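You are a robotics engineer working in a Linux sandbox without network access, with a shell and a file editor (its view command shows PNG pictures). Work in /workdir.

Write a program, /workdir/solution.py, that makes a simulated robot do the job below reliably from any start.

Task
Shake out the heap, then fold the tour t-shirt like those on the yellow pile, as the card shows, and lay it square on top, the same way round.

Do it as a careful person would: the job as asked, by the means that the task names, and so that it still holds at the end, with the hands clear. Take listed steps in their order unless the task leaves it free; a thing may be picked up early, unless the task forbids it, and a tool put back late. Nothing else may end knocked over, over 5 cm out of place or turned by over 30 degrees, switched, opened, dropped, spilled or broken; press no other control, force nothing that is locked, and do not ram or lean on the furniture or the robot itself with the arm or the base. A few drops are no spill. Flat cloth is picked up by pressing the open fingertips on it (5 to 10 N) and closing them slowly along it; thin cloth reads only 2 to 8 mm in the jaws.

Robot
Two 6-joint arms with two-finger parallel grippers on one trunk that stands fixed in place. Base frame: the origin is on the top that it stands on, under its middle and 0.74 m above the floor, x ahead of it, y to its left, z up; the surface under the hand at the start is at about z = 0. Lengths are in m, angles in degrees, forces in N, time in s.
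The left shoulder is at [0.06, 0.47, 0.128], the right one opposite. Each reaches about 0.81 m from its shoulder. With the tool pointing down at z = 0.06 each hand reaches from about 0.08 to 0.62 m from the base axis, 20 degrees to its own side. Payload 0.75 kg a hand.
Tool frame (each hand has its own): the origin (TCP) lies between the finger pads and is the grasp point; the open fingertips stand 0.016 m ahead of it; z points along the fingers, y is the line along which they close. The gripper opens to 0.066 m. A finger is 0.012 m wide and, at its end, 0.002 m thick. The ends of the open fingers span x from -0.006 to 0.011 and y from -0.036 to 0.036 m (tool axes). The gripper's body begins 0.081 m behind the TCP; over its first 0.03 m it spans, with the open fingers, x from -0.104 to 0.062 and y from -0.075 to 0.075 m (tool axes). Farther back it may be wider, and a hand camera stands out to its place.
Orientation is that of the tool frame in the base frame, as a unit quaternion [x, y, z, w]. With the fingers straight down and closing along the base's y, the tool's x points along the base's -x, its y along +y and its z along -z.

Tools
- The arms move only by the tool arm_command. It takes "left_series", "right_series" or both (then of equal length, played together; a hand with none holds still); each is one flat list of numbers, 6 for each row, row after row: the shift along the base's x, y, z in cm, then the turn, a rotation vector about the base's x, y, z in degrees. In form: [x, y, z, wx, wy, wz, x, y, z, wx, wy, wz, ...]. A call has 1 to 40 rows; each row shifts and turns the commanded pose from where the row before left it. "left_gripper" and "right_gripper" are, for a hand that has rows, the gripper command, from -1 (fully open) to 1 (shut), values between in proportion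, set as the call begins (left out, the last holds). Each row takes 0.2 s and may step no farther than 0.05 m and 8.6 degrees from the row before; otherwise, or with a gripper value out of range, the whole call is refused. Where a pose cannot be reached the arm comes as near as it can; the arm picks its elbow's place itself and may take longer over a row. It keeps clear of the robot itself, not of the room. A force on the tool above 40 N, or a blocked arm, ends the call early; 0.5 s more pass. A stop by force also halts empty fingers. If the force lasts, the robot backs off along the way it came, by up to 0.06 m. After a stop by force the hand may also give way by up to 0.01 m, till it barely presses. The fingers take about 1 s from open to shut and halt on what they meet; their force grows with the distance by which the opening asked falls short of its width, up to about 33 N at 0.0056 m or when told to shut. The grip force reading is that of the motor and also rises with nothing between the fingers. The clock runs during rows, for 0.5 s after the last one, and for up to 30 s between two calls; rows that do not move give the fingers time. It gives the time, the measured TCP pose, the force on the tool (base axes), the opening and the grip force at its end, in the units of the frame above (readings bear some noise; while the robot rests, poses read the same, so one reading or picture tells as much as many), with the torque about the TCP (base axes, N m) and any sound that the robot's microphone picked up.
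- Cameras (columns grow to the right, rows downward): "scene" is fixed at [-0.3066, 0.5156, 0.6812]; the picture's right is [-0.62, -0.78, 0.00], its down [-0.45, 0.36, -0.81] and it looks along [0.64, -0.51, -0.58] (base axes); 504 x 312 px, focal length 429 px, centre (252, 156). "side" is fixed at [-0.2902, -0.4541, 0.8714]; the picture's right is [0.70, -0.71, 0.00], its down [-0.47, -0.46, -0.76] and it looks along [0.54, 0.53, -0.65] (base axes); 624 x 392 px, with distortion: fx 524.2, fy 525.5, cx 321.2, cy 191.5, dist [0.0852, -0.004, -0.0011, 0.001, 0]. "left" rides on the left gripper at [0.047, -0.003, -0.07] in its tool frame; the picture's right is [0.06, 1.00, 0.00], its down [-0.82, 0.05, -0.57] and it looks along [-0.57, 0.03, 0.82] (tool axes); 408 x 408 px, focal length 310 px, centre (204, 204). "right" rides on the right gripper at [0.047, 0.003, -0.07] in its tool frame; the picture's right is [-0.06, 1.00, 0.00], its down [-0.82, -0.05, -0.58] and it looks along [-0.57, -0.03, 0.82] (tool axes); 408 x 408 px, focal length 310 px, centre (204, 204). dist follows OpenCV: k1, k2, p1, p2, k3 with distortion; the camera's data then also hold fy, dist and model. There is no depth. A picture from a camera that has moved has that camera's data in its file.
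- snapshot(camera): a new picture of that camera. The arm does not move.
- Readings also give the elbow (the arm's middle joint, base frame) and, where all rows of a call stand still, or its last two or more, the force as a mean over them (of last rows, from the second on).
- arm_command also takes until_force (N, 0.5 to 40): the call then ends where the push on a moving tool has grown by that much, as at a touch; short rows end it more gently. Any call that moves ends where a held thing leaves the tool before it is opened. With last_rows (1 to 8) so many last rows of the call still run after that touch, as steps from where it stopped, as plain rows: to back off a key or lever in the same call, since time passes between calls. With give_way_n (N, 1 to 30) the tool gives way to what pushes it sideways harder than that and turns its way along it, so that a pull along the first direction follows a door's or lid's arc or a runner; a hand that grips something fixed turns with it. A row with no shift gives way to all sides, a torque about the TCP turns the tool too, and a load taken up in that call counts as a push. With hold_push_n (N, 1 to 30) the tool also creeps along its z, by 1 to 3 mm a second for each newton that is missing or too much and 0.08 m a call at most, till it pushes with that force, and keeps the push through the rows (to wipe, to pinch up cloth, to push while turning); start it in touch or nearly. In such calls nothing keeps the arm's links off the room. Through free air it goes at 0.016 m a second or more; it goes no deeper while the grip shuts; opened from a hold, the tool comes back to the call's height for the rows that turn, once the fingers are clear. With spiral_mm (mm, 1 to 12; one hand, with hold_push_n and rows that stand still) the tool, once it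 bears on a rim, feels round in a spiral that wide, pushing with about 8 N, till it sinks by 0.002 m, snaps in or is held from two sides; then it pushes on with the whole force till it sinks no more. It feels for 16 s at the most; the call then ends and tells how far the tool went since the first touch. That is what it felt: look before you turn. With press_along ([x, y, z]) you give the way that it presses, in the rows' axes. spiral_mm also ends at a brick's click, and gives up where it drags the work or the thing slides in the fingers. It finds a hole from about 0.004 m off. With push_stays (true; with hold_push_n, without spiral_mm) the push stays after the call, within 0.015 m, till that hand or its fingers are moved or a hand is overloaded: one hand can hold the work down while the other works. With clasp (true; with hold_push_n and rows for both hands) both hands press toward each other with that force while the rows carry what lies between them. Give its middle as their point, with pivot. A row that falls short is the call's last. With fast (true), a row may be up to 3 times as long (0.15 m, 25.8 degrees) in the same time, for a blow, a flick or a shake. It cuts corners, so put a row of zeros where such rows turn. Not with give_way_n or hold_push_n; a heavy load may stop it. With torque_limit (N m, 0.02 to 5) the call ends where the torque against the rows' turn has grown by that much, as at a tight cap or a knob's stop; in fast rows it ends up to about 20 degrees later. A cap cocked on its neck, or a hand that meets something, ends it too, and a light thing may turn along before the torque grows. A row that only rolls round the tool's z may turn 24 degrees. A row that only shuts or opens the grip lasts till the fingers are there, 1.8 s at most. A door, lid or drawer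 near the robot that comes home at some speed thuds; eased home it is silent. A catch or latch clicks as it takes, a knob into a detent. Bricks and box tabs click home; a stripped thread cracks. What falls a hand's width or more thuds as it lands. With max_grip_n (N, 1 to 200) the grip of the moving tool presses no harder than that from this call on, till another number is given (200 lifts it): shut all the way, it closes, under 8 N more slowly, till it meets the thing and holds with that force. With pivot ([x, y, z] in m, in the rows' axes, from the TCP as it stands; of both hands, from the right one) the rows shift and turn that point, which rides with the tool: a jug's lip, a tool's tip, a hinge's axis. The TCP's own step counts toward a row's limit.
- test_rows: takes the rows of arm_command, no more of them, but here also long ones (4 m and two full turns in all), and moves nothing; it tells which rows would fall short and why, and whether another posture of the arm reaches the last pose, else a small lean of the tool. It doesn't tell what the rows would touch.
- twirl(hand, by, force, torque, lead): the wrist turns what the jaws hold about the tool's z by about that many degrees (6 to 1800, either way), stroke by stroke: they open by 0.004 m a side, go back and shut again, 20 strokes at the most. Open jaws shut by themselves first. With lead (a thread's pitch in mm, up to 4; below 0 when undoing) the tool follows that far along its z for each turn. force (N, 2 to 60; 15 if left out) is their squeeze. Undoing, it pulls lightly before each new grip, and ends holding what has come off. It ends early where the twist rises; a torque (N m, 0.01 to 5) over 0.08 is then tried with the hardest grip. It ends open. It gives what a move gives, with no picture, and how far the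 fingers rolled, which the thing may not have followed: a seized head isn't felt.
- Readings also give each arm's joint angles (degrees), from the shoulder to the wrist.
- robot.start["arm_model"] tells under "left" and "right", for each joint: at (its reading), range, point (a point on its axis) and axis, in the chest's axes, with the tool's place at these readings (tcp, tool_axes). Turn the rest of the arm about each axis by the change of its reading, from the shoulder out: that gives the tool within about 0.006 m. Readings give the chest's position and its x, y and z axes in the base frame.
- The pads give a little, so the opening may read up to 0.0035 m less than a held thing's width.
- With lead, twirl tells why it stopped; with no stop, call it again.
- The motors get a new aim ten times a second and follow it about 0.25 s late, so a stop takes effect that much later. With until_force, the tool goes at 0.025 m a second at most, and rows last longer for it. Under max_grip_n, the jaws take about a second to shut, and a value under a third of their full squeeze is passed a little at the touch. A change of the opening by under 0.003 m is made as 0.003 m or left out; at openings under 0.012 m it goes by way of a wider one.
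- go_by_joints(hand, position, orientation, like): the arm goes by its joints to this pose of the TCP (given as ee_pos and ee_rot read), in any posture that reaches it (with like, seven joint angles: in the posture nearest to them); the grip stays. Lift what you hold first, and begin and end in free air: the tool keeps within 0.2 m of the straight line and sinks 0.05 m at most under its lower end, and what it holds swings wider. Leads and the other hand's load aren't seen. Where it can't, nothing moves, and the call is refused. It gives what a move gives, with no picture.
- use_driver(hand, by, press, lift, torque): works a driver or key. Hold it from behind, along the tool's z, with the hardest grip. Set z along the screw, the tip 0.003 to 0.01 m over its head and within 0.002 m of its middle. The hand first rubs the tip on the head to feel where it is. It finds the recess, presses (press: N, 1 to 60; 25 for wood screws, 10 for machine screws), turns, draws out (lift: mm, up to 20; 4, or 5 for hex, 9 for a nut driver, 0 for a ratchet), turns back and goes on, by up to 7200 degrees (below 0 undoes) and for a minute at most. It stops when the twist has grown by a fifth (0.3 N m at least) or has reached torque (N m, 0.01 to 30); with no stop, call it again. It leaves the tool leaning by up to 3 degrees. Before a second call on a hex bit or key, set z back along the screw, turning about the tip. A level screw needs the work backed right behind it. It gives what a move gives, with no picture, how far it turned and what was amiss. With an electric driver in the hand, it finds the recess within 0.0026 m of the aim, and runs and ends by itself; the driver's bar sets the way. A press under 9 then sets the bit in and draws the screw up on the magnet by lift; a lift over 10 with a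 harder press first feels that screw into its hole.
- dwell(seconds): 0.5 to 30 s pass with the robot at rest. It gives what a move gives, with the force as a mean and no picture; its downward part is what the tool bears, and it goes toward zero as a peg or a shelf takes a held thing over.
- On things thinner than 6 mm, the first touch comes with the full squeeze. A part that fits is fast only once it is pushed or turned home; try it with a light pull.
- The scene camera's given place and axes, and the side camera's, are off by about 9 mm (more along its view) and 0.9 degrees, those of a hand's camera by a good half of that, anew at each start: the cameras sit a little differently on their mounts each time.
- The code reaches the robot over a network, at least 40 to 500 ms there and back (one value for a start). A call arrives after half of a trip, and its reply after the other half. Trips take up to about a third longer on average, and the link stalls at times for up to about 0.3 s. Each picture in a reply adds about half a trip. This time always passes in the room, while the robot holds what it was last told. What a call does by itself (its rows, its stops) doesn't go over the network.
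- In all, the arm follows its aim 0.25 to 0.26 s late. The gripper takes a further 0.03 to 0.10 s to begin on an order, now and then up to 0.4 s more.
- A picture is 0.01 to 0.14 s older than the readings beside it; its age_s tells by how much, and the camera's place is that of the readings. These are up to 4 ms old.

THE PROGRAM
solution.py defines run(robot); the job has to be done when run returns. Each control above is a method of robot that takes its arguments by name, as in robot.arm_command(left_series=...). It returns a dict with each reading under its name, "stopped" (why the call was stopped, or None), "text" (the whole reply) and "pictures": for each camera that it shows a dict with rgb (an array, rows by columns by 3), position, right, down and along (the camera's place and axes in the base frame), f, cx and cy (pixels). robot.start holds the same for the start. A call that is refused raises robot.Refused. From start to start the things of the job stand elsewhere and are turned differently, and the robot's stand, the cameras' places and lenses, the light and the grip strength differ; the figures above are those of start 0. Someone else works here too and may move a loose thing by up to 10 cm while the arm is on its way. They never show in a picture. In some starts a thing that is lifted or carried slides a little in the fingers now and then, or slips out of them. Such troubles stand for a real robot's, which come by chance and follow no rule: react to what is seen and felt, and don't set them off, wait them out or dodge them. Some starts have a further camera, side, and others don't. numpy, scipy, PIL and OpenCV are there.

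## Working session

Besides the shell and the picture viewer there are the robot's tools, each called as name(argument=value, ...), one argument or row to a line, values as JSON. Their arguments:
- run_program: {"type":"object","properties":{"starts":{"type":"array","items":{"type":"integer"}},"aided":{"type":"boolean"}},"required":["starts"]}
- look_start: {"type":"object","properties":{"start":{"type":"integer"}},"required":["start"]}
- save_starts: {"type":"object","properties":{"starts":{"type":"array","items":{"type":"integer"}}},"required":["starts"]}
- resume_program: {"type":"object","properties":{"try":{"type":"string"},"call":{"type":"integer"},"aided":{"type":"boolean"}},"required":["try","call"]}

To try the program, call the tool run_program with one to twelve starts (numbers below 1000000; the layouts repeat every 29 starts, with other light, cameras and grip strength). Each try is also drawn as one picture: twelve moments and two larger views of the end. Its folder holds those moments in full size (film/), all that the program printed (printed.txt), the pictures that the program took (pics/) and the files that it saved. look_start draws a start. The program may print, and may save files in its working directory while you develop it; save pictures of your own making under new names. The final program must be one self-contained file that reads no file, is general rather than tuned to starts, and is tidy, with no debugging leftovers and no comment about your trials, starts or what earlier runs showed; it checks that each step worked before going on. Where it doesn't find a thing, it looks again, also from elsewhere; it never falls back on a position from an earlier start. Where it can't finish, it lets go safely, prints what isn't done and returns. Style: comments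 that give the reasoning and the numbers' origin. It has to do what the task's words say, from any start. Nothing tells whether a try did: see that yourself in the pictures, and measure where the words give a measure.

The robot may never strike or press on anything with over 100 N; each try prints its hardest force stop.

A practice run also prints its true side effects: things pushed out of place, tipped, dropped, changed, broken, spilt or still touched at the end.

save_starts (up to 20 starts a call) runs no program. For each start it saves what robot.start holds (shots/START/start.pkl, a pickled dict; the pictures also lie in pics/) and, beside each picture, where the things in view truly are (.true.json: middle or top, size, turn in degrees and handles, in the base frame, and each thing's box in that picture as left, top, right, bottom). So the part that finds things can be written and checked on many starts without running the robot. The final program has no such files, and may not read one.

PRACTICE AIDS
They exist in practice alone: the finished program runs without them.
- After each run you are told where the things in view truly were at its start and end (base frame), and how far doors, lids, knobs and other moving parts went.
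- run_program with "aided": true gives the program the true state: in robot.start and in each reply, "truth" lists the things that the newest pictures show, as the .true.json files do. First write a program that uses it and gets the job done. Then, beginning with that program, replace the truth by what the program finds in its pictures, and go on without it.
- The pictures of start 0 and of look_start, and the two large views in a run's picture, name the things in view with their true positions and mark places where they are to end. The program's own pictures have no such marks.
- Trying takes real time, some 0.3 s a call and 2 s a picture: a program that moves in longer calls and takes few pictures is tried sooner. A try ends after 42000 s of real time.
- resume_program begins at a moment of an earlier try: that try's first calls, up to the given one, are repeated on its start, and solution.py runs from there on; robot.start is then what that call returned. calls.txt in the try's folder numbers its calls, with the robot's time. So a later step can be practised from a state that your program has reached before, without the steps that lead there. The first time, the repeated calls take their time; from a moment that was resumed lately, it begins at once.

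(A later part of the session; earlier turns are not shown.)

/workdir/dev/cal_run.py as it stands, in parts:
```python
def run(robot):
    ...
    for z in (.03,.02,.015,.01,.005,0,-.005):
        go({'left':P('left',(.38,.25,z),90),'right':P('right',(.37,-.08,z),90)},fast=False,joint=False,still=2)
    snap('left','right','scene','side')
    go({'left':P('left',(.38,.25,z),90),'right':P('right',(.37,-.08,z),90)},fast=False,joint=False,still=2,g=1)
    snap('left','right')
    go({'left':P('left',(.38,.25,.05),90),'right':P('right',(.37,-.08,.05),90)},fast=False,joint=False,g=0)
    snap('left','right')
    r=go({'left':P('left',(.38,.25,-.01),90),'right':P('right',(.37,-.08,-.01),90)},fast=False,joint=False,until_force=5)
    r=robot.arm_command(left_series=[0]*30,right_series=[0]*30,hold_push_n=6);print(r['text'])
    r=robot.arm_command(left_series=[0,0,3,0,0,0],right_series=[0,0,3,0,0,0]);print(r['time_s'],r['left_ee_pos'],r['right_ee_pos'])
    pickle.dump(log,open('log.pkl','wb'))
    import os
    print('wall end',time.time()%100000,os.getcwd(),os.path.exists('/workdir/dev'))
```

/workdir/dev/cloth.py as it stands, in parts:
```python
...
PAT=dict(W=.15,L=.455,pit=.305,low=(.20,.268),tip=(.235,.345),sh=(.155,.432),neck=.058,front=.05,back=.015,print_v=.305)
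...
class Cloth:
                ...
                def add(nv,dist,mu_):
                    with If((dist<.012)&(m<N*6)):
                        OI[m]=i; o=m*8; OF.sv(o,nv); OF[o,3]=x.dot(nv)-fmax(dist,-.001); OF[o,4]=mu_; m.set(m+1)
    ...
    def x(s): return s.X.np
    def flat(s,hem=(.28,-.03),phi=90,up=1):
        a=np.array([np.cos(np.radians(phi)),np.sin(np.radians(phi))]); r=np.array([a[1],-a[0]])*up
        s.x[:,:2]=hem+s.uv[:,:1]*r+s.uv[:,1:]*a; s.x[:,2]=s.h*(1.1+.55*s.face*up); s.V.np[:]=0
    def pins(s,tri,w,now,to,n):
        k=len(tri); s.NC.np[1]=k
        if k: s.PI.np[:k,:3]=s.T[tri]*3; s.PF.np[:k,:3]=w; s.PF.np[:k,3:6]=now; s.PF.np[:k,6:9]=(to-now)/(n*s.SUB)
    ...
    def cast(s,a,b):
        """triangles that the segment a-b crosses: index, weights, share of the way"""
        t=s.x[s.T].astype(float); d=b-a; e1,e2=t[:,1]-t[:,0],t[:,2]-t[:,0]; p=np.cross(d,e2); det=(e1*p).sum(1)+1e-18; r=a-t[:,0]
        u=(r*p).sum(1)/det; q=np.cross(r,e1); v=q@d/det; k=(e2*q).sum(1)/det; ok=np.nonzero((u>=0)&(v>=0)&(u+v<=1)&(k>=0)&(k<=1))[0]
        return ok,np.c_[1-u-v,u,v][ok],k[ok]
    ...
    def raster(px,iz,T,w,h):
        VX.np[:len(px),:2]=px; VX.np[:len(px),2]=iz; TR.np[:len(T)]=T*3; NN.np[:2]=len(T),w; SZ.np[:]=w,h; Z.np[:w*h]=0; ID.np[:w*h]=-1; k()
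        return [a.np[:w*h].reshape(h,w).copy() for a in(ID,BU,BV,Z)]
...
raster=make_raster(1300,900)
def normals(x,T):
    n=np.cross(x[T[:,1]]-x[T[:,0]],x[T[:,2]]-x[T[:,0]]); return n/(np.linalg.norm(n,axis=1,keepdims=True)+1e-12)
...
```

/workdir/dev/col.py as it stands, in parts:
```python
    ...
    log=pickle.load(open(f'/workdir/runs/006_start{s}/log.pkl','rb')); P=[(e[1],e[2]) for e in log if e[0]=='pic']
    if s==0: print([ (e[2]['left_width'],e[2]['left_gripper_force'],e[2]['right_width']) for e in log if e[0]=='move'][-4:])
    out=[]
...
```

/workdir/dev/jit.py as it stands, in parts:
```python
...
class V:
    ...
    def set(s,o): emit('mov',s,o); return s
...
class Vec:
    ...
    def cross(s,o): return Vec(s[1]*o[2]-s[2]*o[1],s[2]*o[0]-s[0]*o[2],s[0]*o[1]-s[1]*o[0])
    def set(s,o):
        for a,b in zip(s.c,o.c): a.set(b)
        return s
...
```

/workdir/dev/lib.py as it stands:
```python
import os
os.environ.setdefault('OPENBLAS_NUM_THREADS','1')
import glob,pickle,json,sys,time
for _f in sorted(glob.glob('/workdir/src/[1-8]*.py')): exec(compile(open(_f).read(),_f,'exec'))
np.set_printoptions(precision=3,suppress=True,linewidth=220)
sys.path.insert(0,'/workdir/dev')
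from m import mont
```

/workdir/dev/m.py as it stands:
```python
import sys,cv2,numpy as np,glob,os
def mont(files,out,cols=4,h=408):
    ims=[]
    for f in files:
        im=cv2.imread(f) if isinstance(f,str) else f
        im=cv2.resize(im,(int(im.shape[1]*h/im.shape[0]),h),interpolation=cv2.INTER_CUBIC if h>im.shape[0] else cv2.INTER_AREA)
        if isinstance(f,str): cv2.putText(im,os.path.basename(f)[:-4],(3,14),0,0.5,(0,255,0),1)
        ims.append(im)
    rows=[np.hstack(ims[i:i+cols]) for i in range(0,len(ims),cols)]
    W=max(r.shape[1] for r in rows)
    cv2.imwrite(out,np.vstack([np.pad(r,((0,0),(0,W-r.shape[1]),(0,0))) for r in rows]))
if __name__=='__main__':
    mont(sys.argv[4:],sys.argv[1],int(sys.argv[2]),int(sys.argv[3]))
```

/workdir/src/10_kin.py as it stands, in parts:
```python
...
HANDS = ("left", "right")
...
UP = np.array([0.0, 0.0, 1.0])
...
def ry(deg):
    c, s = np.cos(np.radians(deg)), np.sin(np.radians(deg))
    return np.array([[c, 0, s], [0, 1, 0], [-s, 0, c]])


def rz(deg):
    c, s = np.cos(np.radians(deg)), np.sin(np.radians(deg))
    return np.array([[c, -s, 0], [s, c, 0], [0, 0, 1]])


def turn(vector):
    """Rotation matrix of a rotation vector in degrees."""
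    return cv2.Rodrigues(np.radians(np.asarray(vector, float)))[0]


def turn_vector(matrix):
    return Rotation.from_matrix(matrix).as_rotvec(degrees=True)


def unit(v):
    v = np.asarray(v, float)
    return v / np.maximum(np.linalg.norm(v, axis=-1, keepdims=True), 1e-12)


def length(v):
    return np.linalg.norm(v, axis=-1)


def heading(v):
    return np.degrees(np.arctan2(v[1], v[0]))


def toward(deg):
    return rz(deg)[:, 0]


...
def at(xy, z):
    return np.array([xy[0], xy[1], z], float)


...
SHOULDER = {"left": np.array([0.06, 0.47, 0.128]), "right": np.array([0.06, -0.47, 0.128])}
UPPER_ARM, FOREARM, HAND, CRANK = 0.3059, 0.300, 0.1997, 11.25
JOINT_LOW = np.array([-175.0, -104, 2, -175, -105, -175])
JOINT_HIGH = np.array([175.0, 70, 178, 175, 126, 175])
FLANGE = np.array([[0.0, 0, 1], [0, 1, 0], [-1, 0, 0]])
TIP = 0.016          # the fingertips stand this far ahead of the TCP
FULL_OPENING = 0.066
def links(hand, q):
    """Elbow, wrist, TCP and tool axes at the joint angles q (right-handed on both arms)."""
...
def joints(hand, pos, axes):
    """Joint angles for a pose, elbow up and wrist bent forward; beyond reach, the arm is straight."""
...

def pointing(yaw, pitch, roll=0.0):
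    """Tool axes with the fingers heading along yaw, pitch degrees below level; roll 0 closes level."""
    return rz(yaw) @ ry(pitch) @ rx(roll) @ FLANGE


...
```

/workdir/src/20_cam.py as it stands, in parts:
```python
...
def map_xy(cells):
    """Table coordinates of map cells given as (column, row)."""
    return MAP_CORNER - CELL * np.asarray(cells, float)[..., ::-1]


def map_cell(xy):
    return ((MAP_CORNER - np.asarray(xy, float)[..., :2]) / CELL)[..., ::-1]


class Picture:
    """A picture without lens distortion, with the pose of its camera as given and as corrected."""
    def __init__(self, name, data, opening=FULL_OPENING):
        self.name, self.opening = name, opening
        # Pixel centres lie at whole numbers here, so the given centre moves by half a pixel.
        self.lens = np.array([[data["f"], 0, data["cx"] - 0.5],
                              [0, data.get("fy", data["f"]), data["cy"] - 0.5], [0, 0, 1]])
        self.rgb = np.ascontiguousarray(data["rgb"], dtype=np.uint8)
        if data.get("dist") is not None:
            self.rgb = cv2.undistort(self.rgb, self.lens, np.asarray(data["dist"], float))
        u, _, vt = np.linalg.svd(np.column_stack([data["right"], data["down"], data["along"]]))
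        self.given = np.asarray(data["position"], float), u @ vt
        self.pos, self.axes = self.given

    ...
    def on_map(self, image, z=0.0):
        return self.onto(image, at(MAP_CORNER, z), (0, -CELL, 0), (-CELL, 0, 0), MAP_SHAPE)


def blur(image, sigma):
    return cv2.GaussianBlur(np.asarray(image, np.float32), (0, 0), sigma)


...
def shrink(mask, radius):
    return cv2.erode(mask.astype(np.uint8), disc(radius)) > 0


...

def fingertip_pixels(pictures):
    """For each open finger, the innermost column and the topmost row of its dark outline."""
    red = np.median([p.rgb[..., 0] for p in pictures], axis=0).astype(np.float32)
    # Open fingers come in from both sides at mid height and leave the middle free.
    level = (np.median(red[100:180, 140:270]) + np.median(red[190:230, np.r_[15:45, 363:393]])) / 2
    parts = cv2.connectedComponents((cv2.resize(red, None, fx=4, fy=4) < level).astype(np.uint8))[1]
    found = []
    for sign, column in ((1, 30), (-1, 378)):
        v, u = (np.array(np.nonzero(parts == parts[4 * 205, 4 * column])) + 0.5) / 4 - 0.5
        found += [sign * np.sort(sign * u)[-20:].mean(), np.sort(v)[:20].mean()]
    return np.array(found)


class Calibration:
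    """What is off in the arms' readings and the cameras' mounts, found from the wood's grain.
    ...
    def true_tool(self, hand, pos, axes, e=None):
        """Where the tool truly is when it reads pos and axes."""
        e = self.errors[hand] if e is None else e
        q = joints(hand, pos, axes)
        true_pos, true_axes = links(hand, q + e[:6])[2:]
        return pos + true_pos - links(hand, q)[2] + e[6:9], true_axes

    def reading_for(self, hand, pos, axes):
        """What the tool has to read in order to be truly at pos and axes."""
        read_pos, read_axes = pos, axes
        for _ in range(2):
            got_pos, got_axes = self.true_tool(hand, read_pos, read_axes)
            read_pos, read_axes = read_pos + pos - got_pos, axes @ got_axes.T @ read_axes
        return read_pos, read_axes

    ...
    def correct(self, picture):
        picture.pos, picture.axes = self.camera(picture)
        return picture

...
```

View /workdir/view/a.jpg

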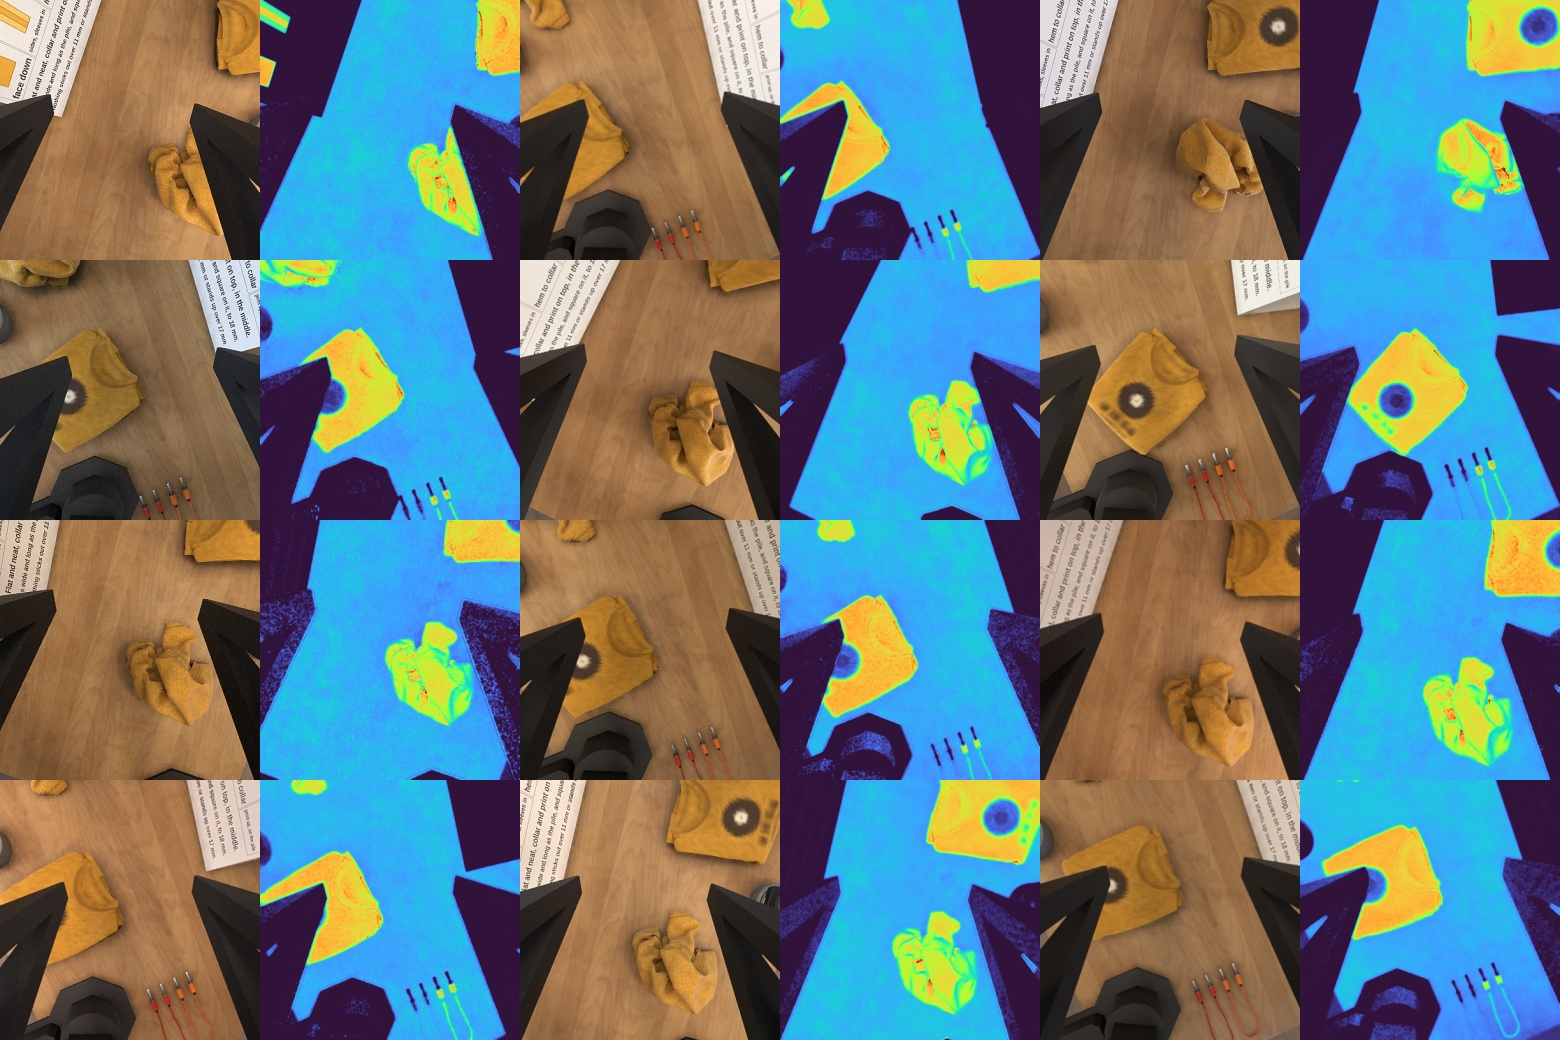

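```bash
cd /workdir; python3 - <<'EOF'
s=open('src/10_kin.py').read()
i=s.index('def pointing(')
s=s[:i]+'''# A pose is [x, y, z, out, side, roll]: the TCP, how far the fingers lean from straight down
# (away from the shoulder, and to the left of that) and their roll; at roll 0 they close across
# the arm's own upright plane. Straight lines between such poses never wind the wrist up.

DOWN = ry(90) @ FLANGE
WRIST_REACH = UPPER_ARM + FOREARM - 0.009     # a quite straight elbow follows badly


def place(point, out=0.0, side=0.0, roll=0.0):
    return np.r_[point, out, side, roll].astype(float)


def bearing(hand, point):
    return heading(np.asarray(point)[:2] - SHOULDER[hand][:2])


def axes_of(hand, pose):
    return rz(bearing(hand, pose)) @ turn((pose[4], -pose[3], 0)) @ DOWN @ rz(pose[5])


def pose_of(hand, pos, axes):
    local = rz(-bearing(hand, pos)) @ axes
    lean = unit(np.cross(-UP, local[:, 2])) * np.degrees(np.arccos(np.clip(-local[2, 2], -1, 1)))
    return place(pos, -lean[1], lean[0], heading((DOWN.T @ turn(-lean) @ local)[:, 0]))


def beyond(hand, pose):
    """How far a pose is out of reach in metres, a degree past a joint's range counting 1 mm."""
    axes = axes_of(hand, pose)
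    q = joints(hand, pose[:3], axes)
    past = np.maximum(JOINT_LOW + 3 - q, q - JOINT_HIGH + 3).max()
    return max(length(pose[:3] - axes[:, 2] * HAND - SHOULDER[hand]) - WRIST_REACH, past / 1000, 0)


def eased(hand, pose):
    """The pose, leaning as much farther out as its place calls for, or else drawn in."""
    pose = np.array(pose, float)
    outward = pose[:3] - SHOULDER[hand]
    straight = np.degrees(np.arctan2(length(outward[:2]), -outward[2]))
    while beyond(hand, pose) > 0 and pose[3] < straight - 15:    # short of the wrist's singularity
        pose[3] += 1
    pose[:2] -= unit(outward[:2]) * beyond(hand, pose)
    return pose
'''
open('src/10_kin.py','w').write(s)
EOF
cat > src/30_arms.py <<'EOF'
# -------------------------------------------------------------------- arms

ROW = 0.2                           # seconds
PLAIN_ROW, FAST_ROW = (0.049, 8.4), (0.147, 25.0)     # a little under the limits of a row
BRISK, CALM, GENTLE = 0.5, 0.25, 0.1    # speeds in m/s


class Arms:
    """Both arms, with the poses that they were last sent to, all in true (calibrated) terms."""

    def __init__(self, robot):
        self.robot, self.reply = robot, robot.start
        self.calibration = Calibration(set(robot.start["pictures"]) | set(HANDS))
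        self.opening = {h: robot.start[h + "_width"] for h in HANDS}
        self.aim, self.pose = {}, {}
        self.take_readings()

    def reading(self, hand):
        return (np.array(self.reply[hand + "_ee_pos"], float),
                Rotation.from_quat(self.reply[hand + "_ee_rot"]).as_matrix())

    def tool(self, hand):
        return self.calibration.true_tool(hand, *self.reading(hand))

    def take_readings(self):
        """After a stop the robot aims at where its hands are, and so must the next rows."""
        for hand in HANDS:
            self.aim[hand] = self.reading(hand)
            self.pose[hand] = pose_of(hand, *self.tool(hand))

    def width(self, hand):
        return self.reply[hand + "_width"]

    def holds(self, hand):
        """Empty shut jaws read 0, and cloth in them 2 mm or more."""
        return self.opening[hand] == 0 and self.width(hand) > 0.0007

    def move(self):
        return Move(self)

    def play(self, paths, openings, **options):
        """Run one row for each pose of the paths; returns why the robot stopped, if it did."""
        moving = [h for h in HANDS if h in openings or np.ptp(paths[h], axis=0).any()]
        aims = {h: [self.aim[h]] + [self.calibration.reading_for(h, p[:3], axes_of(h, p)) for p in paths[h][1:]]
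                for h in moving or HANDS}
        rows = np.array([[np.r_[b[0] - a[0], turn_vector(b[1] @ a[1].T)] for a, b in zip(aim, aim[1:])]
                         for aim in aims.values()])
        steps = np.stack([length(rows[..., :3]), length(rows[..., 3:])], axis=-1).max(axis=0)
        fast = bool((steps > PLAIN_ROW).any()) and "hold_push_n" not in options
        parts = np.maximum(np.ceil((steps / (FAST_ROW if fast else PLAIN_ROW)).max(axis=1)), 1).astype(int)
        rows = np.repeat(rows / parts[:, None], parts, axis=1) * [100, 100, 100, 1, 1, 1]
        if fast:
            options["fast"] = True
        for hand, opening in openings.items():
            options[hand + "_gripper"] = 1 - 2 * opening / FULL_OPENING
        self.opening.update(openings)
        for first in range(0, rows.shape[1], 40):
            series = {h + "_series": r[first:first + 40].ravel().round(4).tolist() for h, r in zip(aims, rows)}
            self.reply = self.robot.arm_command(**series, **options)
            if self.reply["stopped"]:
                self.take_readings()
                return self.reply["stopped"]
        for hand in aims:
            self.aim[hand], self.pose[hand] = aims[hand][-1], paths[hand][-1]
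        return None


class Move:
    """Legs of a movement of both hands, gathered so that they run without a halt between them."""

    def __init__(self, arms):
        self.arms = arms
        self.paths = {h: [arms.pose[h]] for h in HANDS}
        self.last = dict(arms.pose)

    def to(self, goals, speed=BRISK, rows=None):
        """A straight leg to a pose, or to a point with the fingers as they are, for each hand named."""
        goals = {h: np.r_[g, self.last[h][len(g):]] for h, g in goals.items()}
        if rows is None:
            steps = [eased(h, g) - self.paths[h][-1] for h, g in goals.items()]
            rows = max(int(np.ceil(max(length(s[:3]) / (speed * ROW), length(s[3:]) / 21, 0.1))) for s in steps)
        for hand, path in self.paths.items():
            if hand in goals:
                path += [eased(hand, p) for p in np.linspace(path[-1], eased(hand, goals[hand]), rows + 1)[1:]]
            else:
                path += [path[-1]] * rows
        self.last.update(goals)
        return self

    def by(self, shift, hands=HANDS, speed=BRISK, rows=None):
        return self.to({h: self.last[h][:3] + shift for h in hands}, speed, rows)

    def wait(self, seconds):
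        return self.to({}, rows=round(seconds / ROW))

    def run(self, openings=None, **options):
        return self.arms.play(self.paths, openings or {}, **options)


def fingertips(axes, opening):
    """The corners of both fingers' ends, from the TCP."""
    return np.array([[x, y * opening / 2, TIP] for x in (-0.004, 0.008) for y in (-1, 1)]) @ axes.T


def touching(hand, xy, z, axes, opening=FULL_OPENING):
    """The pose with the middle between the fingertips over xy and the lowest of them at z."""
    tips = fingertips(axes, opening)
    return pose_of(hand, at(xy - tips.mean(axis=0)[:2], z - tips[:, 2].min()), axes)


def pinch_pose(hand, xy, closing, z=0.0, roll_near=0.0, slack=40, scoop=0.0):
    """A pose for a pinch at xy that closes along the heading given, within the slack, or None.

    Both fingertips have to bear, so a far reach leans the tool about its closing line only.
    Beyond 38 degrees the gripper's body would come within 1 cm of the table.
    """
    found = []
    for off in np.arange(-(slack // 10) * 10, slack + 1, 10):
        for flip in (0, 180):
            upright = rz(closing + off + flip - 90) @ DOWN
            for lean in sorted(range(-38, 39, 2), key=abs):
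                if np.hypot(lean, scoop) > 40:
                    break
                tilt = turn(upright[:, 1] * lean) @ turn(np.cross(toward(closing + off), UP) * -scoop)
                pose = touching(hand, xy, z, tilt @ upright)
                if abs(pose[5]) < 168 and beyond(hand, pose) == 0:
                    found.append((abs(off) + 0.7 * abs(lean) + 0.1 * abs(pose[5] - roll_near), pose))
                    break
    return min(found, key=lambda f: f[0])[1] if found else None
EOF
cat > src/40_see.py <<'EOF'
# ------------------------------------------------------------------ seeing

GRID = map_xy(np.indices(MAP_SHAPE)[::-1].transpose(1, 2, 0))     # table coordinates of all map cells


def yellowness(rgb):
    """Log of green over blue, which shade leaves alone: grey 0, wood near 0.4, the shirts over 0.7."""
    soft = blur(rgb, 0.7) + 6
    return np.log(soft[..., 1] / soft[..., 2])


def polygon(corners):
    mask = np.zeros(MAP_SHAPE, np.uint8)
    cv2.fillPoly(mask, [np.round(map_cell(corners) * 16).astype(np.int32)], 1, shift=4)
    return mask > 0


def patches(mask):
    """The connected parts of a mask with their holes filled, largest first."""
    outlines = cv2.findContours(mask.astype(np.uint8), cv2.RETR_EXTERNAL, cv2.CHAIN_APPROX_NONE)[0]
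    return [cv2.drawContours(np.zeros(mask.shape, np.uint8), [c], 0, 1, -1) > 0
            for c in sorted(outlines, key=cv2.contourArea, reverse=True)[:6] if cv2.contourArea(c) > 50]


def outline(mask):
    found = cv2.findContours(mask.astype(np.uint8), cv2.RETR_EXTERNAL, cv2.CHAIN_APPROX_NONE)[0]
    return map_xy(max(found, key=len)[:, 0])


def area(mask):
    return mask.sum() * CELL**2


class Eyes:
    """Takes pictures and tells cloth from wood in them."""

    def __init__(self, arms):
        self.arms = arms
        self.fixed = [n for n in arms.robot.start["pictures"] if n not in HANDS]
        self.wood = {}

    def snap(self, *names):
        shots = [Picture(n, self.arms.robot.snapshot(camera=n)["pictures"][n]) for n in names]
        return [self.arms.calibration.correct(p) for p in shots]

    def learn_wood(self, pictures):
        """Each camera has its own colour cast: take the commonest tint within the arms' reach."""
        near = length(GRID - (0.3, 0.0)) < 0.33
        for name in {p.name for p in pictures}:
            tints = np.concatenate([p.on_map(yellowness(p.rgb))[near] for p in pictures if p.name == name])
            counts, edges = np.histogram(tints, np.arange(0.24, 0.6, 0.02))
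            self.wood[name] = edges[counts.argmax()] + 0.01

    def top(self, pictures, z=0.004):
        return Top([(p, yellowness(p.rgb) - self.wood[p.name]) for p in pictures], z)


class Top:
    """The table from above, put together from pictures as if all in them lay at the height z."""

    def __init__(self, views, z):
        total, tint = np.full(MAP_SHAPE, 1e-6, np.float32), np.zeros(MAP_SHAPE, np.float32)
        self.rgb = np.zeros(MAP_SHAPE + (3,), np.float32)
        self.bare = np.zeros(MAP_SHAPE, bool)
        for picture, excess in views:
            # Robot, card and print are greyer than wood; their blurred rims would pass for wood.
            clear = picture.on_map(shrink(excess > -0.11, 3).astype(np.float32), z) > 0.99
            here = picture.on_map(excess, z)
            self.bare |= clear & (here < 0.1)
            # The steepest view counts by far the most, as it shifts raised cloth the least.
            weight = clear * np.exp(-5 * length(GRID - picture.pos[:2]) / picture.pos[2]).astype(np.float32)
            total += weight
            tint += weight * here
            self.rgb += weight[..., None] * picture.on_map(picture.rgb, z)
        self.seen = total > 2e-6
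        self.rgb /= total[..., None]
        self.yellow = tint / total > 0.22     # halfway between wood and cloth
EOF
cat > dev/fake.py <<'EOF'
"""Fake robot round the stand-in cloth."""
from lib import *
from cloth import Cloth,raster,normals,PAT
from scipy.spatial.transform import Slerp
class Refused(Exception): pass
def box(c,R,h):
    v=np.array([[i,j,k] for i in(-1,1) for j in(-1,1) for k in(-1,1)])*h@R.T+c
    return v,np.array([[0,1,3],[0,3,2],[4,6,7],[4,7,5],[0,4,5],[0,5,1],[2,3,7],[2,7,6],[0,2,6],[0,6,4],[1,5,7],[1,7,3]])
def rod(a,b,r):
    z=unit(b-a); x=unit(np.cross(z,[.3,.1,1.01])); return box((a+b)/2,np.c_[x,np.cross(z,x),z],[r,r,length(b-a)/2])
def things(n):
    d={}
    for f in sorted(glob.glob(f'/workdir/shots/{n}/pics/*.true.json')):
        for t in json.load(open(f))['things']:
            k=t['name']
            if k not in d or (k.startswith('folded') and t['centre'][2]>d[k]['centre'][2]): d[k]=t
    return d
def segdist(a,b,c,d):
    t=np.linspace(0,1,7)[:,None]; p=a+(b-a)*t; r=p-c; e=d-c; return length(r-np.clip(r@e/(e@e+1e-12),0,1)[:,None]*e).min()
class Fake:
    Refused=Refused
    def __init__(s,n,seed=0,aided=True,side=True,film=False,flat=None,miss=0,**kw):
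        s.rng=rng=np.random.default_rng(seed*100+n); s.st=st=pickle.load(open(f'/workdir/shots/{n}/start.pkl','rb')); s.th=things(n); s.aided=aided; s.miss=miss
        s.c=c=Cloth(**kw); s.t=0; s.lat=.15; s.warn={}; s.film=[] if film else None; s.tf=0
        p=s.th['folded tour t-shirt']; s.pile=np.array(p['centre'][:2]),p['yaw']; k=s.th['folding card']; s.card=np.array(k['centre'][:2]),k['yaw']
        c.BOX.np[:7]=[*s.pile[0],*toward(p['yaw'])[:2],.10-.012,.115-.012,.04-.012]
        s.cmd={h:(np.array(st[h+'_ee_pos']),Rotation.from_quat(st[h+'_ee_rot']).as_matrix()) for h in HANDS}
        s.q={h:joints(h,*s.cmd[h]) for h in HANDS}; s.hist={h:[s.q[h]]*8 for h in HANDS}; s.w={h:.066 for h in HANDS}; s.wt=dict(s.w); s.pin={h:None for h in HANDS}; s.f={h:0 for h in HANDS}
        s.now={h:links(h,s.q[h]) for h in HANDS}
        g=cv2.resize(rng.normal(size=(60,700)).astype(np.float32),(1400,1400),interpolation=cv2.INTER_CUBIC); s.woodtex=1+.035*g.T
        s.cast={k:np.exp(rng.normal(size=3)*.03)*rng.uniform(.8,1.15) for k in('left','right','scene','side')}
        s.cams=[k for k in st['pictures'] if side or k!='side']
        if flat is not None: c.flat(*flat); c.run(30)
        else:
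            hc=np.array(s.th['tour t-shirt']['centre'][:2]); c.flat((0,0),rng.uniform(0,360),rng.choice([-1,1])); i=rng.integers(len(c.T)); c.x[:,:2]+=hc-c.x[c.T[i],:2].mean(0); bx=c.BOX.np[0]; c.BOX.np[0]=9
            tri,w,_=c.cast(np.r_[hc,1],np.r_[hc,-1]); now=(c.x[c.T[tri]]*w[...,None]).sum(1)
            for d,T in(((0,0,.55),1),((0,0,0),1.),((0,0,-.43),.8)):
                m=int(T*250); c.pins(tri,w,now,now+d,m); c.run(m); now=now+d
            c.NC.np[1]=0; c.run(150); c.x[:,:2]+=hc-c.x[:,:2].mean(0); c.BOX.np[0]=bx
        s.start=s.reply(); s.start['pictures']={k:s.picture(k) for k in s.cams}
    def truth(s):
        c=s.c; x=c.x.astype(float); m=np.zeros((400,400),np.uint8)
        for t in np.round((x[c.T][...,:2]-x[:,:2].mean(0))*500+200).astype(np.int32): cv2.fillConvexPoly(m,t,1)
        return [dict(name='tour t-shirt',centre=x.mean(0).tolist(),top_z=x[:,2].max(),own_corners=x[c.corners].tolist(),neck=x[c.neckv].mean(0).tolist(),lies_open=m.sum()*4e-6/(c.area/2))]+[s.th[k] for k in('folded tour t-shirt','folding card')]
    def reply(s):
        r={'time_s':round(s.t,1),'stopped':None,'text':'','pictures':{}}
        for h in HANDS:
            _,_,p,R=s.now[h]; r[h+'_ee_pos']=p.tolist(); r[h+'_ee_rot']=Rotation.from_matrix(R).as_quat().tolist(); r[h+'_force']=[0,0,s.f[h]]
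            r[h+'_width']=max(s.w[h],0 if s.pin[h] is None else .002); r[h+'_gripper_force']=25. if s.w[h]<.001 else 0.
        if s.aided: r['truth']=s.truth()
        return r
    def note(s,k,v):
        if v>s.warn.get(k,(0,))[0]: s.warn[k]=(round(float(v),3),round(s.t,1))
    def caps(s,h):
        e,w,p,R=s.now[h]; L=lambda *v:p+R@v
        return [(SHOULDER[h],e,.04),(e,w,.035),(w,L(0,0,-.11),.04),(L(0,-.055,-.1),L(0,.055,-.1),.022),(L(.045,0,-.075),L(-.085,0,-.1),.02),(L(0,0,-.07),L(0,0,-.01),.012)]
    def check(s):
        C={h:s.caps(h) for h in HANDS}; R=rz(s.card[1])
        for h in HANDS:
            for i,(a,b,r) in enumerate(C[h]):
                if i: s.note(h+' post',r+.025-segdist(a,b,np.zeros(3),UP)); s.note(h+' table',r-min(a[2],b[2]))
                if i>2: s.note(h+' own base',r+.07-segdist(a,b,SHOULDER[h]*[1,1,0],SHOULDER[h]))
                p=(np.linspace(a,b,4)-at(s.card[0],0))@R; d=np.c_[abs(p[:,0])-.21,(abs(p[:,1])-.0965*(1-p[:,2]/.265))*.94,p[:,2]-.265]; s.note(h+' card',r-length(np.maximum(d,0)).min())
        for a,b,r in C['left'][1:]:
            for c,d,q in C['right'][1:]: s.note('arms',r+q-segdist(a,b,c,d))
    def grab(s,h):
        _,_,p,R=s.now[h]; w=s.w[h]; c=s.c; got=[]
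        for x in(-.003,.007):
            for y in(-1,1): got.append(c.cast(p+R@[x,y*w/2,-.03],p+R@[x,y*w/2,TIP+.003])[:2])
            got.append(c.cast(p+R@[x,-w/2,.006],p+R@[x,w/2,.006])[:2])
        if sum(len(g[0]) for g in got)==0 or p[2]<.03:
            for x in(-.003,.007):
                for y in np.linspace(0,1,8)[::-1]:
                    g=[c.cast(p+R@[x,k*y*w/2,-.03],p+R@[x,k*y*w/2,TIP+.003])[:2] for k in(-1,1)]
                    if sum(len(a[0]) for a in g):
                        if y<1: got+=g
                        break
        tri=np.concatenate([g[0] for g in got])[:60]; W=np.vstack([g[1] for g in got])[:60]
        if len(tri) and s.rng.random()>=s.miss: s.pin[h]=[tri,W,((c.x[c.T[tri]]*W[...,None]).sum(1)-p)@R,w]
    def pinpos(s,h):
        tri,W,l,w0=s.pin[h]; _,_,p,R=s.now[h]; k=s.w[h]/w0; k2=.15+.85*k
        q=np.c_[l[:,0],l[:,1]*k2,TIP-.002+(l[:,2]-TIP+.002)*(.7+.3*k)]@R.T+p; q[:,2]=np.maximum(q[:,2],.002); return q
    def step(s,aim=None):
        c=s.c; old={h:s.pinpos(h) for h in HANDS if s.pin[h]}
        for h in HANDS:
            s.hist[h]=s.hist[h][1:]+[aim[h] if aim and h in aim else s.hist[h][-1]]; s.q[h]=s.q[h]+(s.hist[h][0]-s.q[h])*.18
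            e,w,p,R=links(h,s.q[h]); s.w[h]+=np.clip(s.wt[h]-s.w[h],-.00132,.00132); low=(p+fingertips(R,s.w[h]))[:,2].min()
            s.f[h]=max(-low,0)*1700; s.note(h+' force',s.f[h]-20); s.now[h]=e,w,p+UP*max(-low,0),R
            if s.pin[h] and s.wt[h]>.004 and s.w[h]>.008: s.pin[h]=None
        H=[h for h in HANDS if s.pin[h]]
        if H: c.pins(np.concatenate([s.pin[h][0] for h in H]),np.vstack([s.pin[h][1] for h in H]),np.vstack([old[h] for h in H]),np.vstack([s.pinpos(h) for h in H]),5)
        else: c.NC.np[1]=0
        if len(H)==2:
            a,b=[(c.uv[c.T[s.pin[h][0]]]*s.pin[h][1][...,None]).sum(1) for h in H]; s.note('overstretch',length(s.now['left'][2]-s.now['right'][2])-length(a[:,None]-b).min()-.03)
        ob=[(np.zeros(3),UP,.025),(np.zeros(3),UP*.001,.05),(at(SHOULDER['left'],-.02),at(SHOULDER['left'],.03),.085)]+[k for h in HANDS for k in s.caps(h)[2:5]]
        R=rz(s.card[1]); ob+=[(at(s.card[0],z)-R[:,0]*.18,at(s.card[0],z)+R[:,0]*.18,r) for z,r in((.02,.085),(.12,.05),(.2,.025))]
        for i,(a,b,r) in enumerate(ob): c.OB.np[i]=[*a,*(b-a),r,1/((b-a)@(b-a))]
        c.NC.np[2]=len(ob)
        if H or abs(c.V.np).mean()>.0015 or s.t<.1 or getattr(s,'awake',0)>0: c.run(5); s.awake=25 if H else getattr(s,'awake',0)-1
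        s.t+=.02
        if s.film is not None and s.t>s.tf and(H or s.awake>0): s.tf=s.t+s.fdt; s.film.append(s.overview())
    fdt=1.0
    def overview(s):
        ims=[]
        for pos,look in(((.3,.1,1.25),(.3001,.1,0)),((-.8,.1,.55),(.3,.1,.25))):
            z=unit(np.subtract(look,pos)); x=np.array([0,-1.,0]); im=s.render(np.array(pos),np.c_[x,np.cross(z,x),z],300,120,85,240,170,None); ims.append(im[...,::-1].clip(0,255).astype(np.uint8))
        im=np.vstack(ims); cv2.putText(im,'%.1f'%s.t,(2,12),0,.45,(255,255,255),1); return im
    def idle(s,T):
        for _ in range(round(T/.02)): s.step()
    def arm_command(s,fast=False,**k):
        rows={h:np.reshape(k[h+'_series'],(-1,6)) for h in HANDS if h+'_series' in k}; n={len(r) for r in rows.values()}
        if len(n)!=1 or not 1<=max(n)<=40: raise Refused('rows')
        for h,r in rows.items():
            if length(r[:,:3]).max()>5*(3 if fast else 1) or length(r[:,3:]).max()>8.6*(3 if fast else 1): raise Refused('step')
            if h+'_gripper' in k:
                if abs(k[h+'_gripper'])>1: raise Refused('grip')
                s.wt[h]=(1-k[h+'_gripper'])*.033
                if s.wt[h]<.004 and s.w[h]>.01 and not s.pin[h]: s.grab(h)
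        for i in range(max(n)):
            a={h:s.hist[h][-1] for h in rows}; b={}
            for h,r in rows.items():
                s.cmd[h]=s.cmd[h][0]+r[i,:3]/100,turn(r[i,3:])@s.cmd[h][1]; q=joints(h,*s.cmd[h]); b[h]=np.clip(q,JOINT_LOW,JOINT_HIGH)
                s.note(h+' short',length(links(h,b[h])[2]-s.cmd[h][0])-.003); s.note(h+' limit',abs(b[h]-q).max()); s.note(h+' jump',abs(b[h]-a[h]).max()-45)
            for j in range(10): s.step({h:a[h]+(b[h]-a[h])*(j+1)/10 for h in rows})
            s.check()
        s.idle(.5); r=s.reply(); s.idle(s.lat); return r
    def snapshot(s,camera):
        r={'pictures':{camera:s.picture(camera)}}
        if s.aided: r['truth']=s.truth()
        s.idle(s.lat*1.5); return r
    def picture(s,k):
        d=dict(s.st['pictures'][k]); d.pop('dist',None); d.pop('fy',None)
        if k in HANDS:
            _,_,p,R=s.now[k]; d['position']=p+R@MOUNT[k][0]; d['right'],d['down'],d['along']=(R@MOUNT[k][1]).T
        u,_,vt=np.linalg.svd(np.column_stack([d['right'],d['down'],d['along']])); h,w=d['rgb'].shape[:2]
        im=s.render(np.array(d['position']),u@vt,d['f'],d['cx'],d['cy'],w,h,k)
        d['rgb']=(blur(im*s.cast[k],.7)+s.rng.normal(size=im.shape)*1.5).clip(0,255).astype(np.uint8); return d
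    def render(s,pos,R,f,cx,cy,w,h,cam):
        c=s.c; parts=[(c.x.astype(float),c.T)]; Rp=rz(s.pile[1]); Rc=rz(s.card[1]); C=at(s.card[0],0)
        parts.append(box(at(s.pile[0],.02),Rp,[.099,.115,.02]))
        parts.append((np.array([[i*.21,j*.0965,0 if j else .265] for j in(-1,0,1) for i in(-1,1)])@Rc.T+C,np.array([[0,1,3],[0,3,2],[2,3,5],[2,5,4]])))
        parts+=[rod(np.zeros(3),UP*.7,.018),rod(np.zeros(3),UP*.04,.042)]
        for k in HANDS:
            e,wr,p,A=s.now[k]; parts+=[rod(at(SHOULDER[k],0),at(SHOULDER[k],.1),.075),rod(SHOULDER[k],e,.03),rod(e,wr,.025)]
            if k!=cam: parts+=[rod(wr,p-A[:,2]*.1,.03),box(p-A[:,2]*.1,A,[.025,.07,.018]),box(p+A@[-.02,0,-.095],A,[.08,.02,.018])]
            for y in(-1,1):
                o=max(s.w[k],.002)/2; parts.append((np.array([[-.004,y*o,TIP],[.008,y*o,TIP],[.016,y*o,-.05],[-.02,y*o,-.05],[0,y*(o+.025),-.05]])@A.T+p,np.array([[0,1,2],[0,2,3],[1,2,4],[0,1,4],[0,3,4]])))
        off=np.cumsum([0]+[len(v) for v,_ in parts]); X=np.vstack([v for v,_ in parts]); T=np.vstack([t+o for (_,t),o in zip(parts,off)]); kind=np.concatenate([[i]*len(t) for i,(_,t) in enumerate(parts)])
        p=(X-pos)@R; iz=np.where(p[:,2]>.005,1/np.maximum(p[:,2],.005),-1); ID,u,v,z=raster(p[:,:2]*f*abs(iz)[:,None]+[cx-.5,cy-.5],iz,T,w,h)
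        yy,xx=np.mgrid[:h,:w]; d=np.dstack([(xx-cx+.5)/f,(yy-cy+.5)/f,np.ones((h,w))])@R.T; g=pos+d*(-pos[2]/np.minimum(d[...,2],-1e-4))[...,None]
        on=(g[...,0]>-.08)&(g[...,0]<.72)&(g[...,1]>-.85)&(g[...,1]<.55)
        im=np.where(on[...,None],cv2.remap(s.woodtex,((g[...,0]+.2)*900).astype(np.float32),((g[...,1]+.9)*900).astype(np.float32),1)[...,None]*[168,122,80],[95.,84,78])
        m=ID>=0; t=ID[m]; W=np.c_[1-u[m]-v[m],u[m],v[m]]; fn=normals(X,T); vn=np.zeros_like(X)
        for j in range(3): np.add.at(vn,c.T[:,j],fn[:len(c.T)])
        k=kind[t]; col=np.tile([42.,40,40],(len(t),1)); n=fn[t]; cl=k==0; tc=c.T[t[cl]]; n[cl]=unit(unit((unit(vn)[tc]*W[cl,:,None]).sum(1))+.7*n[cl]); n*=-np.sign((n*d[m]).sum(1))[:,None]
        Y=np.array([198.,136,48]); col[k<2]=Y; col[k==2]=[215,205,200]
        def ink(sel,r,ok):
            i=np.nonzero(sel)[0]; col[i[ok&(r<.04)]]=[70,55,45]; col[i[ok&(r<.012)]]=[215,195,165]
        uv=(c.uv[tc]*W[cl,:,None]).sum(1); out=(fn[t[cl]]*d[m][cl]).sum(1)<0; ink(cl,length(uv-[0,c.pat['print_v']]),(c.TF[t[cl]]>0)&out); col[np.nonzero(cl)[0][~out]]*=.8
        P=((X[T[t[k==1]]]*W[k==1,:,None]).sum(1)-at(s.pile[0],0))@Rp; ink(k==1,length(P[:,:2]-[0,-.032]),P[:,2]>.039)
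        im[m]=col*(.5+.5*np.maximum(n@unit([.25,.3,.9]),0))[:,None]
        return im
EOF
cat > dev/logged.py <<'EOF'
import os,pickle,time
class Logged:
    """Wraps the robot: every call goes to log.pkl (a stream of pickles)."""
    def __init__(s,robot,path='log.pkl'):
        s.r=robot; s.start=robot.start; s.Refused=robot.Refused; s.f=open(path,'wb'); s.truth={}; s.t=0; s.put('start',{},robot.start)
    def put(s,kind,args,r):
        s.t=r.get('time_s',s.t); r=dict(r)
        for t in r.get('truth') or []:
            k=t['name']
            if not(k.startswith('folded') and t['centre'][2]<.02): s.truth[k]=t
        r['pictures']={k:{**p,'rgb':cv2.imencode('.jpg',np.ascontiguousarray(p['rgb']),[1,98,cv2.IMWRITE_JPEG_SAMPLING_FACTOR,cv2.IMWRITE_JPEG_SAMPLING_FACTOR_444])[1]} for k,p in (r.get('pictures') or {}).items()}
        pickle.dump((kind,s.t,time.time(),args,r),s.f); s.f.flush()
    def note(s,*a,**k):
        pickle.dump(('note',s.t,time.time(),a,k),s.f); s.f.flush()
    def __getattr__(s,name):
        fn=getattr(s.r,name)
        def call(**k):
            r=fn(**k); s.put(name,k,r); return r
        return call
def read_log(path):
    f=open(path,'rb'); o=[]
    while True:
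        try: e=pickle.load(f)
        except Exception: return o
        if e[0]!='note':
            for p in e[4]['pictures'].values(): p['rgb']=cv2.imdecode(p['rgb'],1)
        o.append(e)
EOF
echo "exec(open('/workdir/dev/logged.py').read())" >> dev/lib.py
```

```text
(no output)
```

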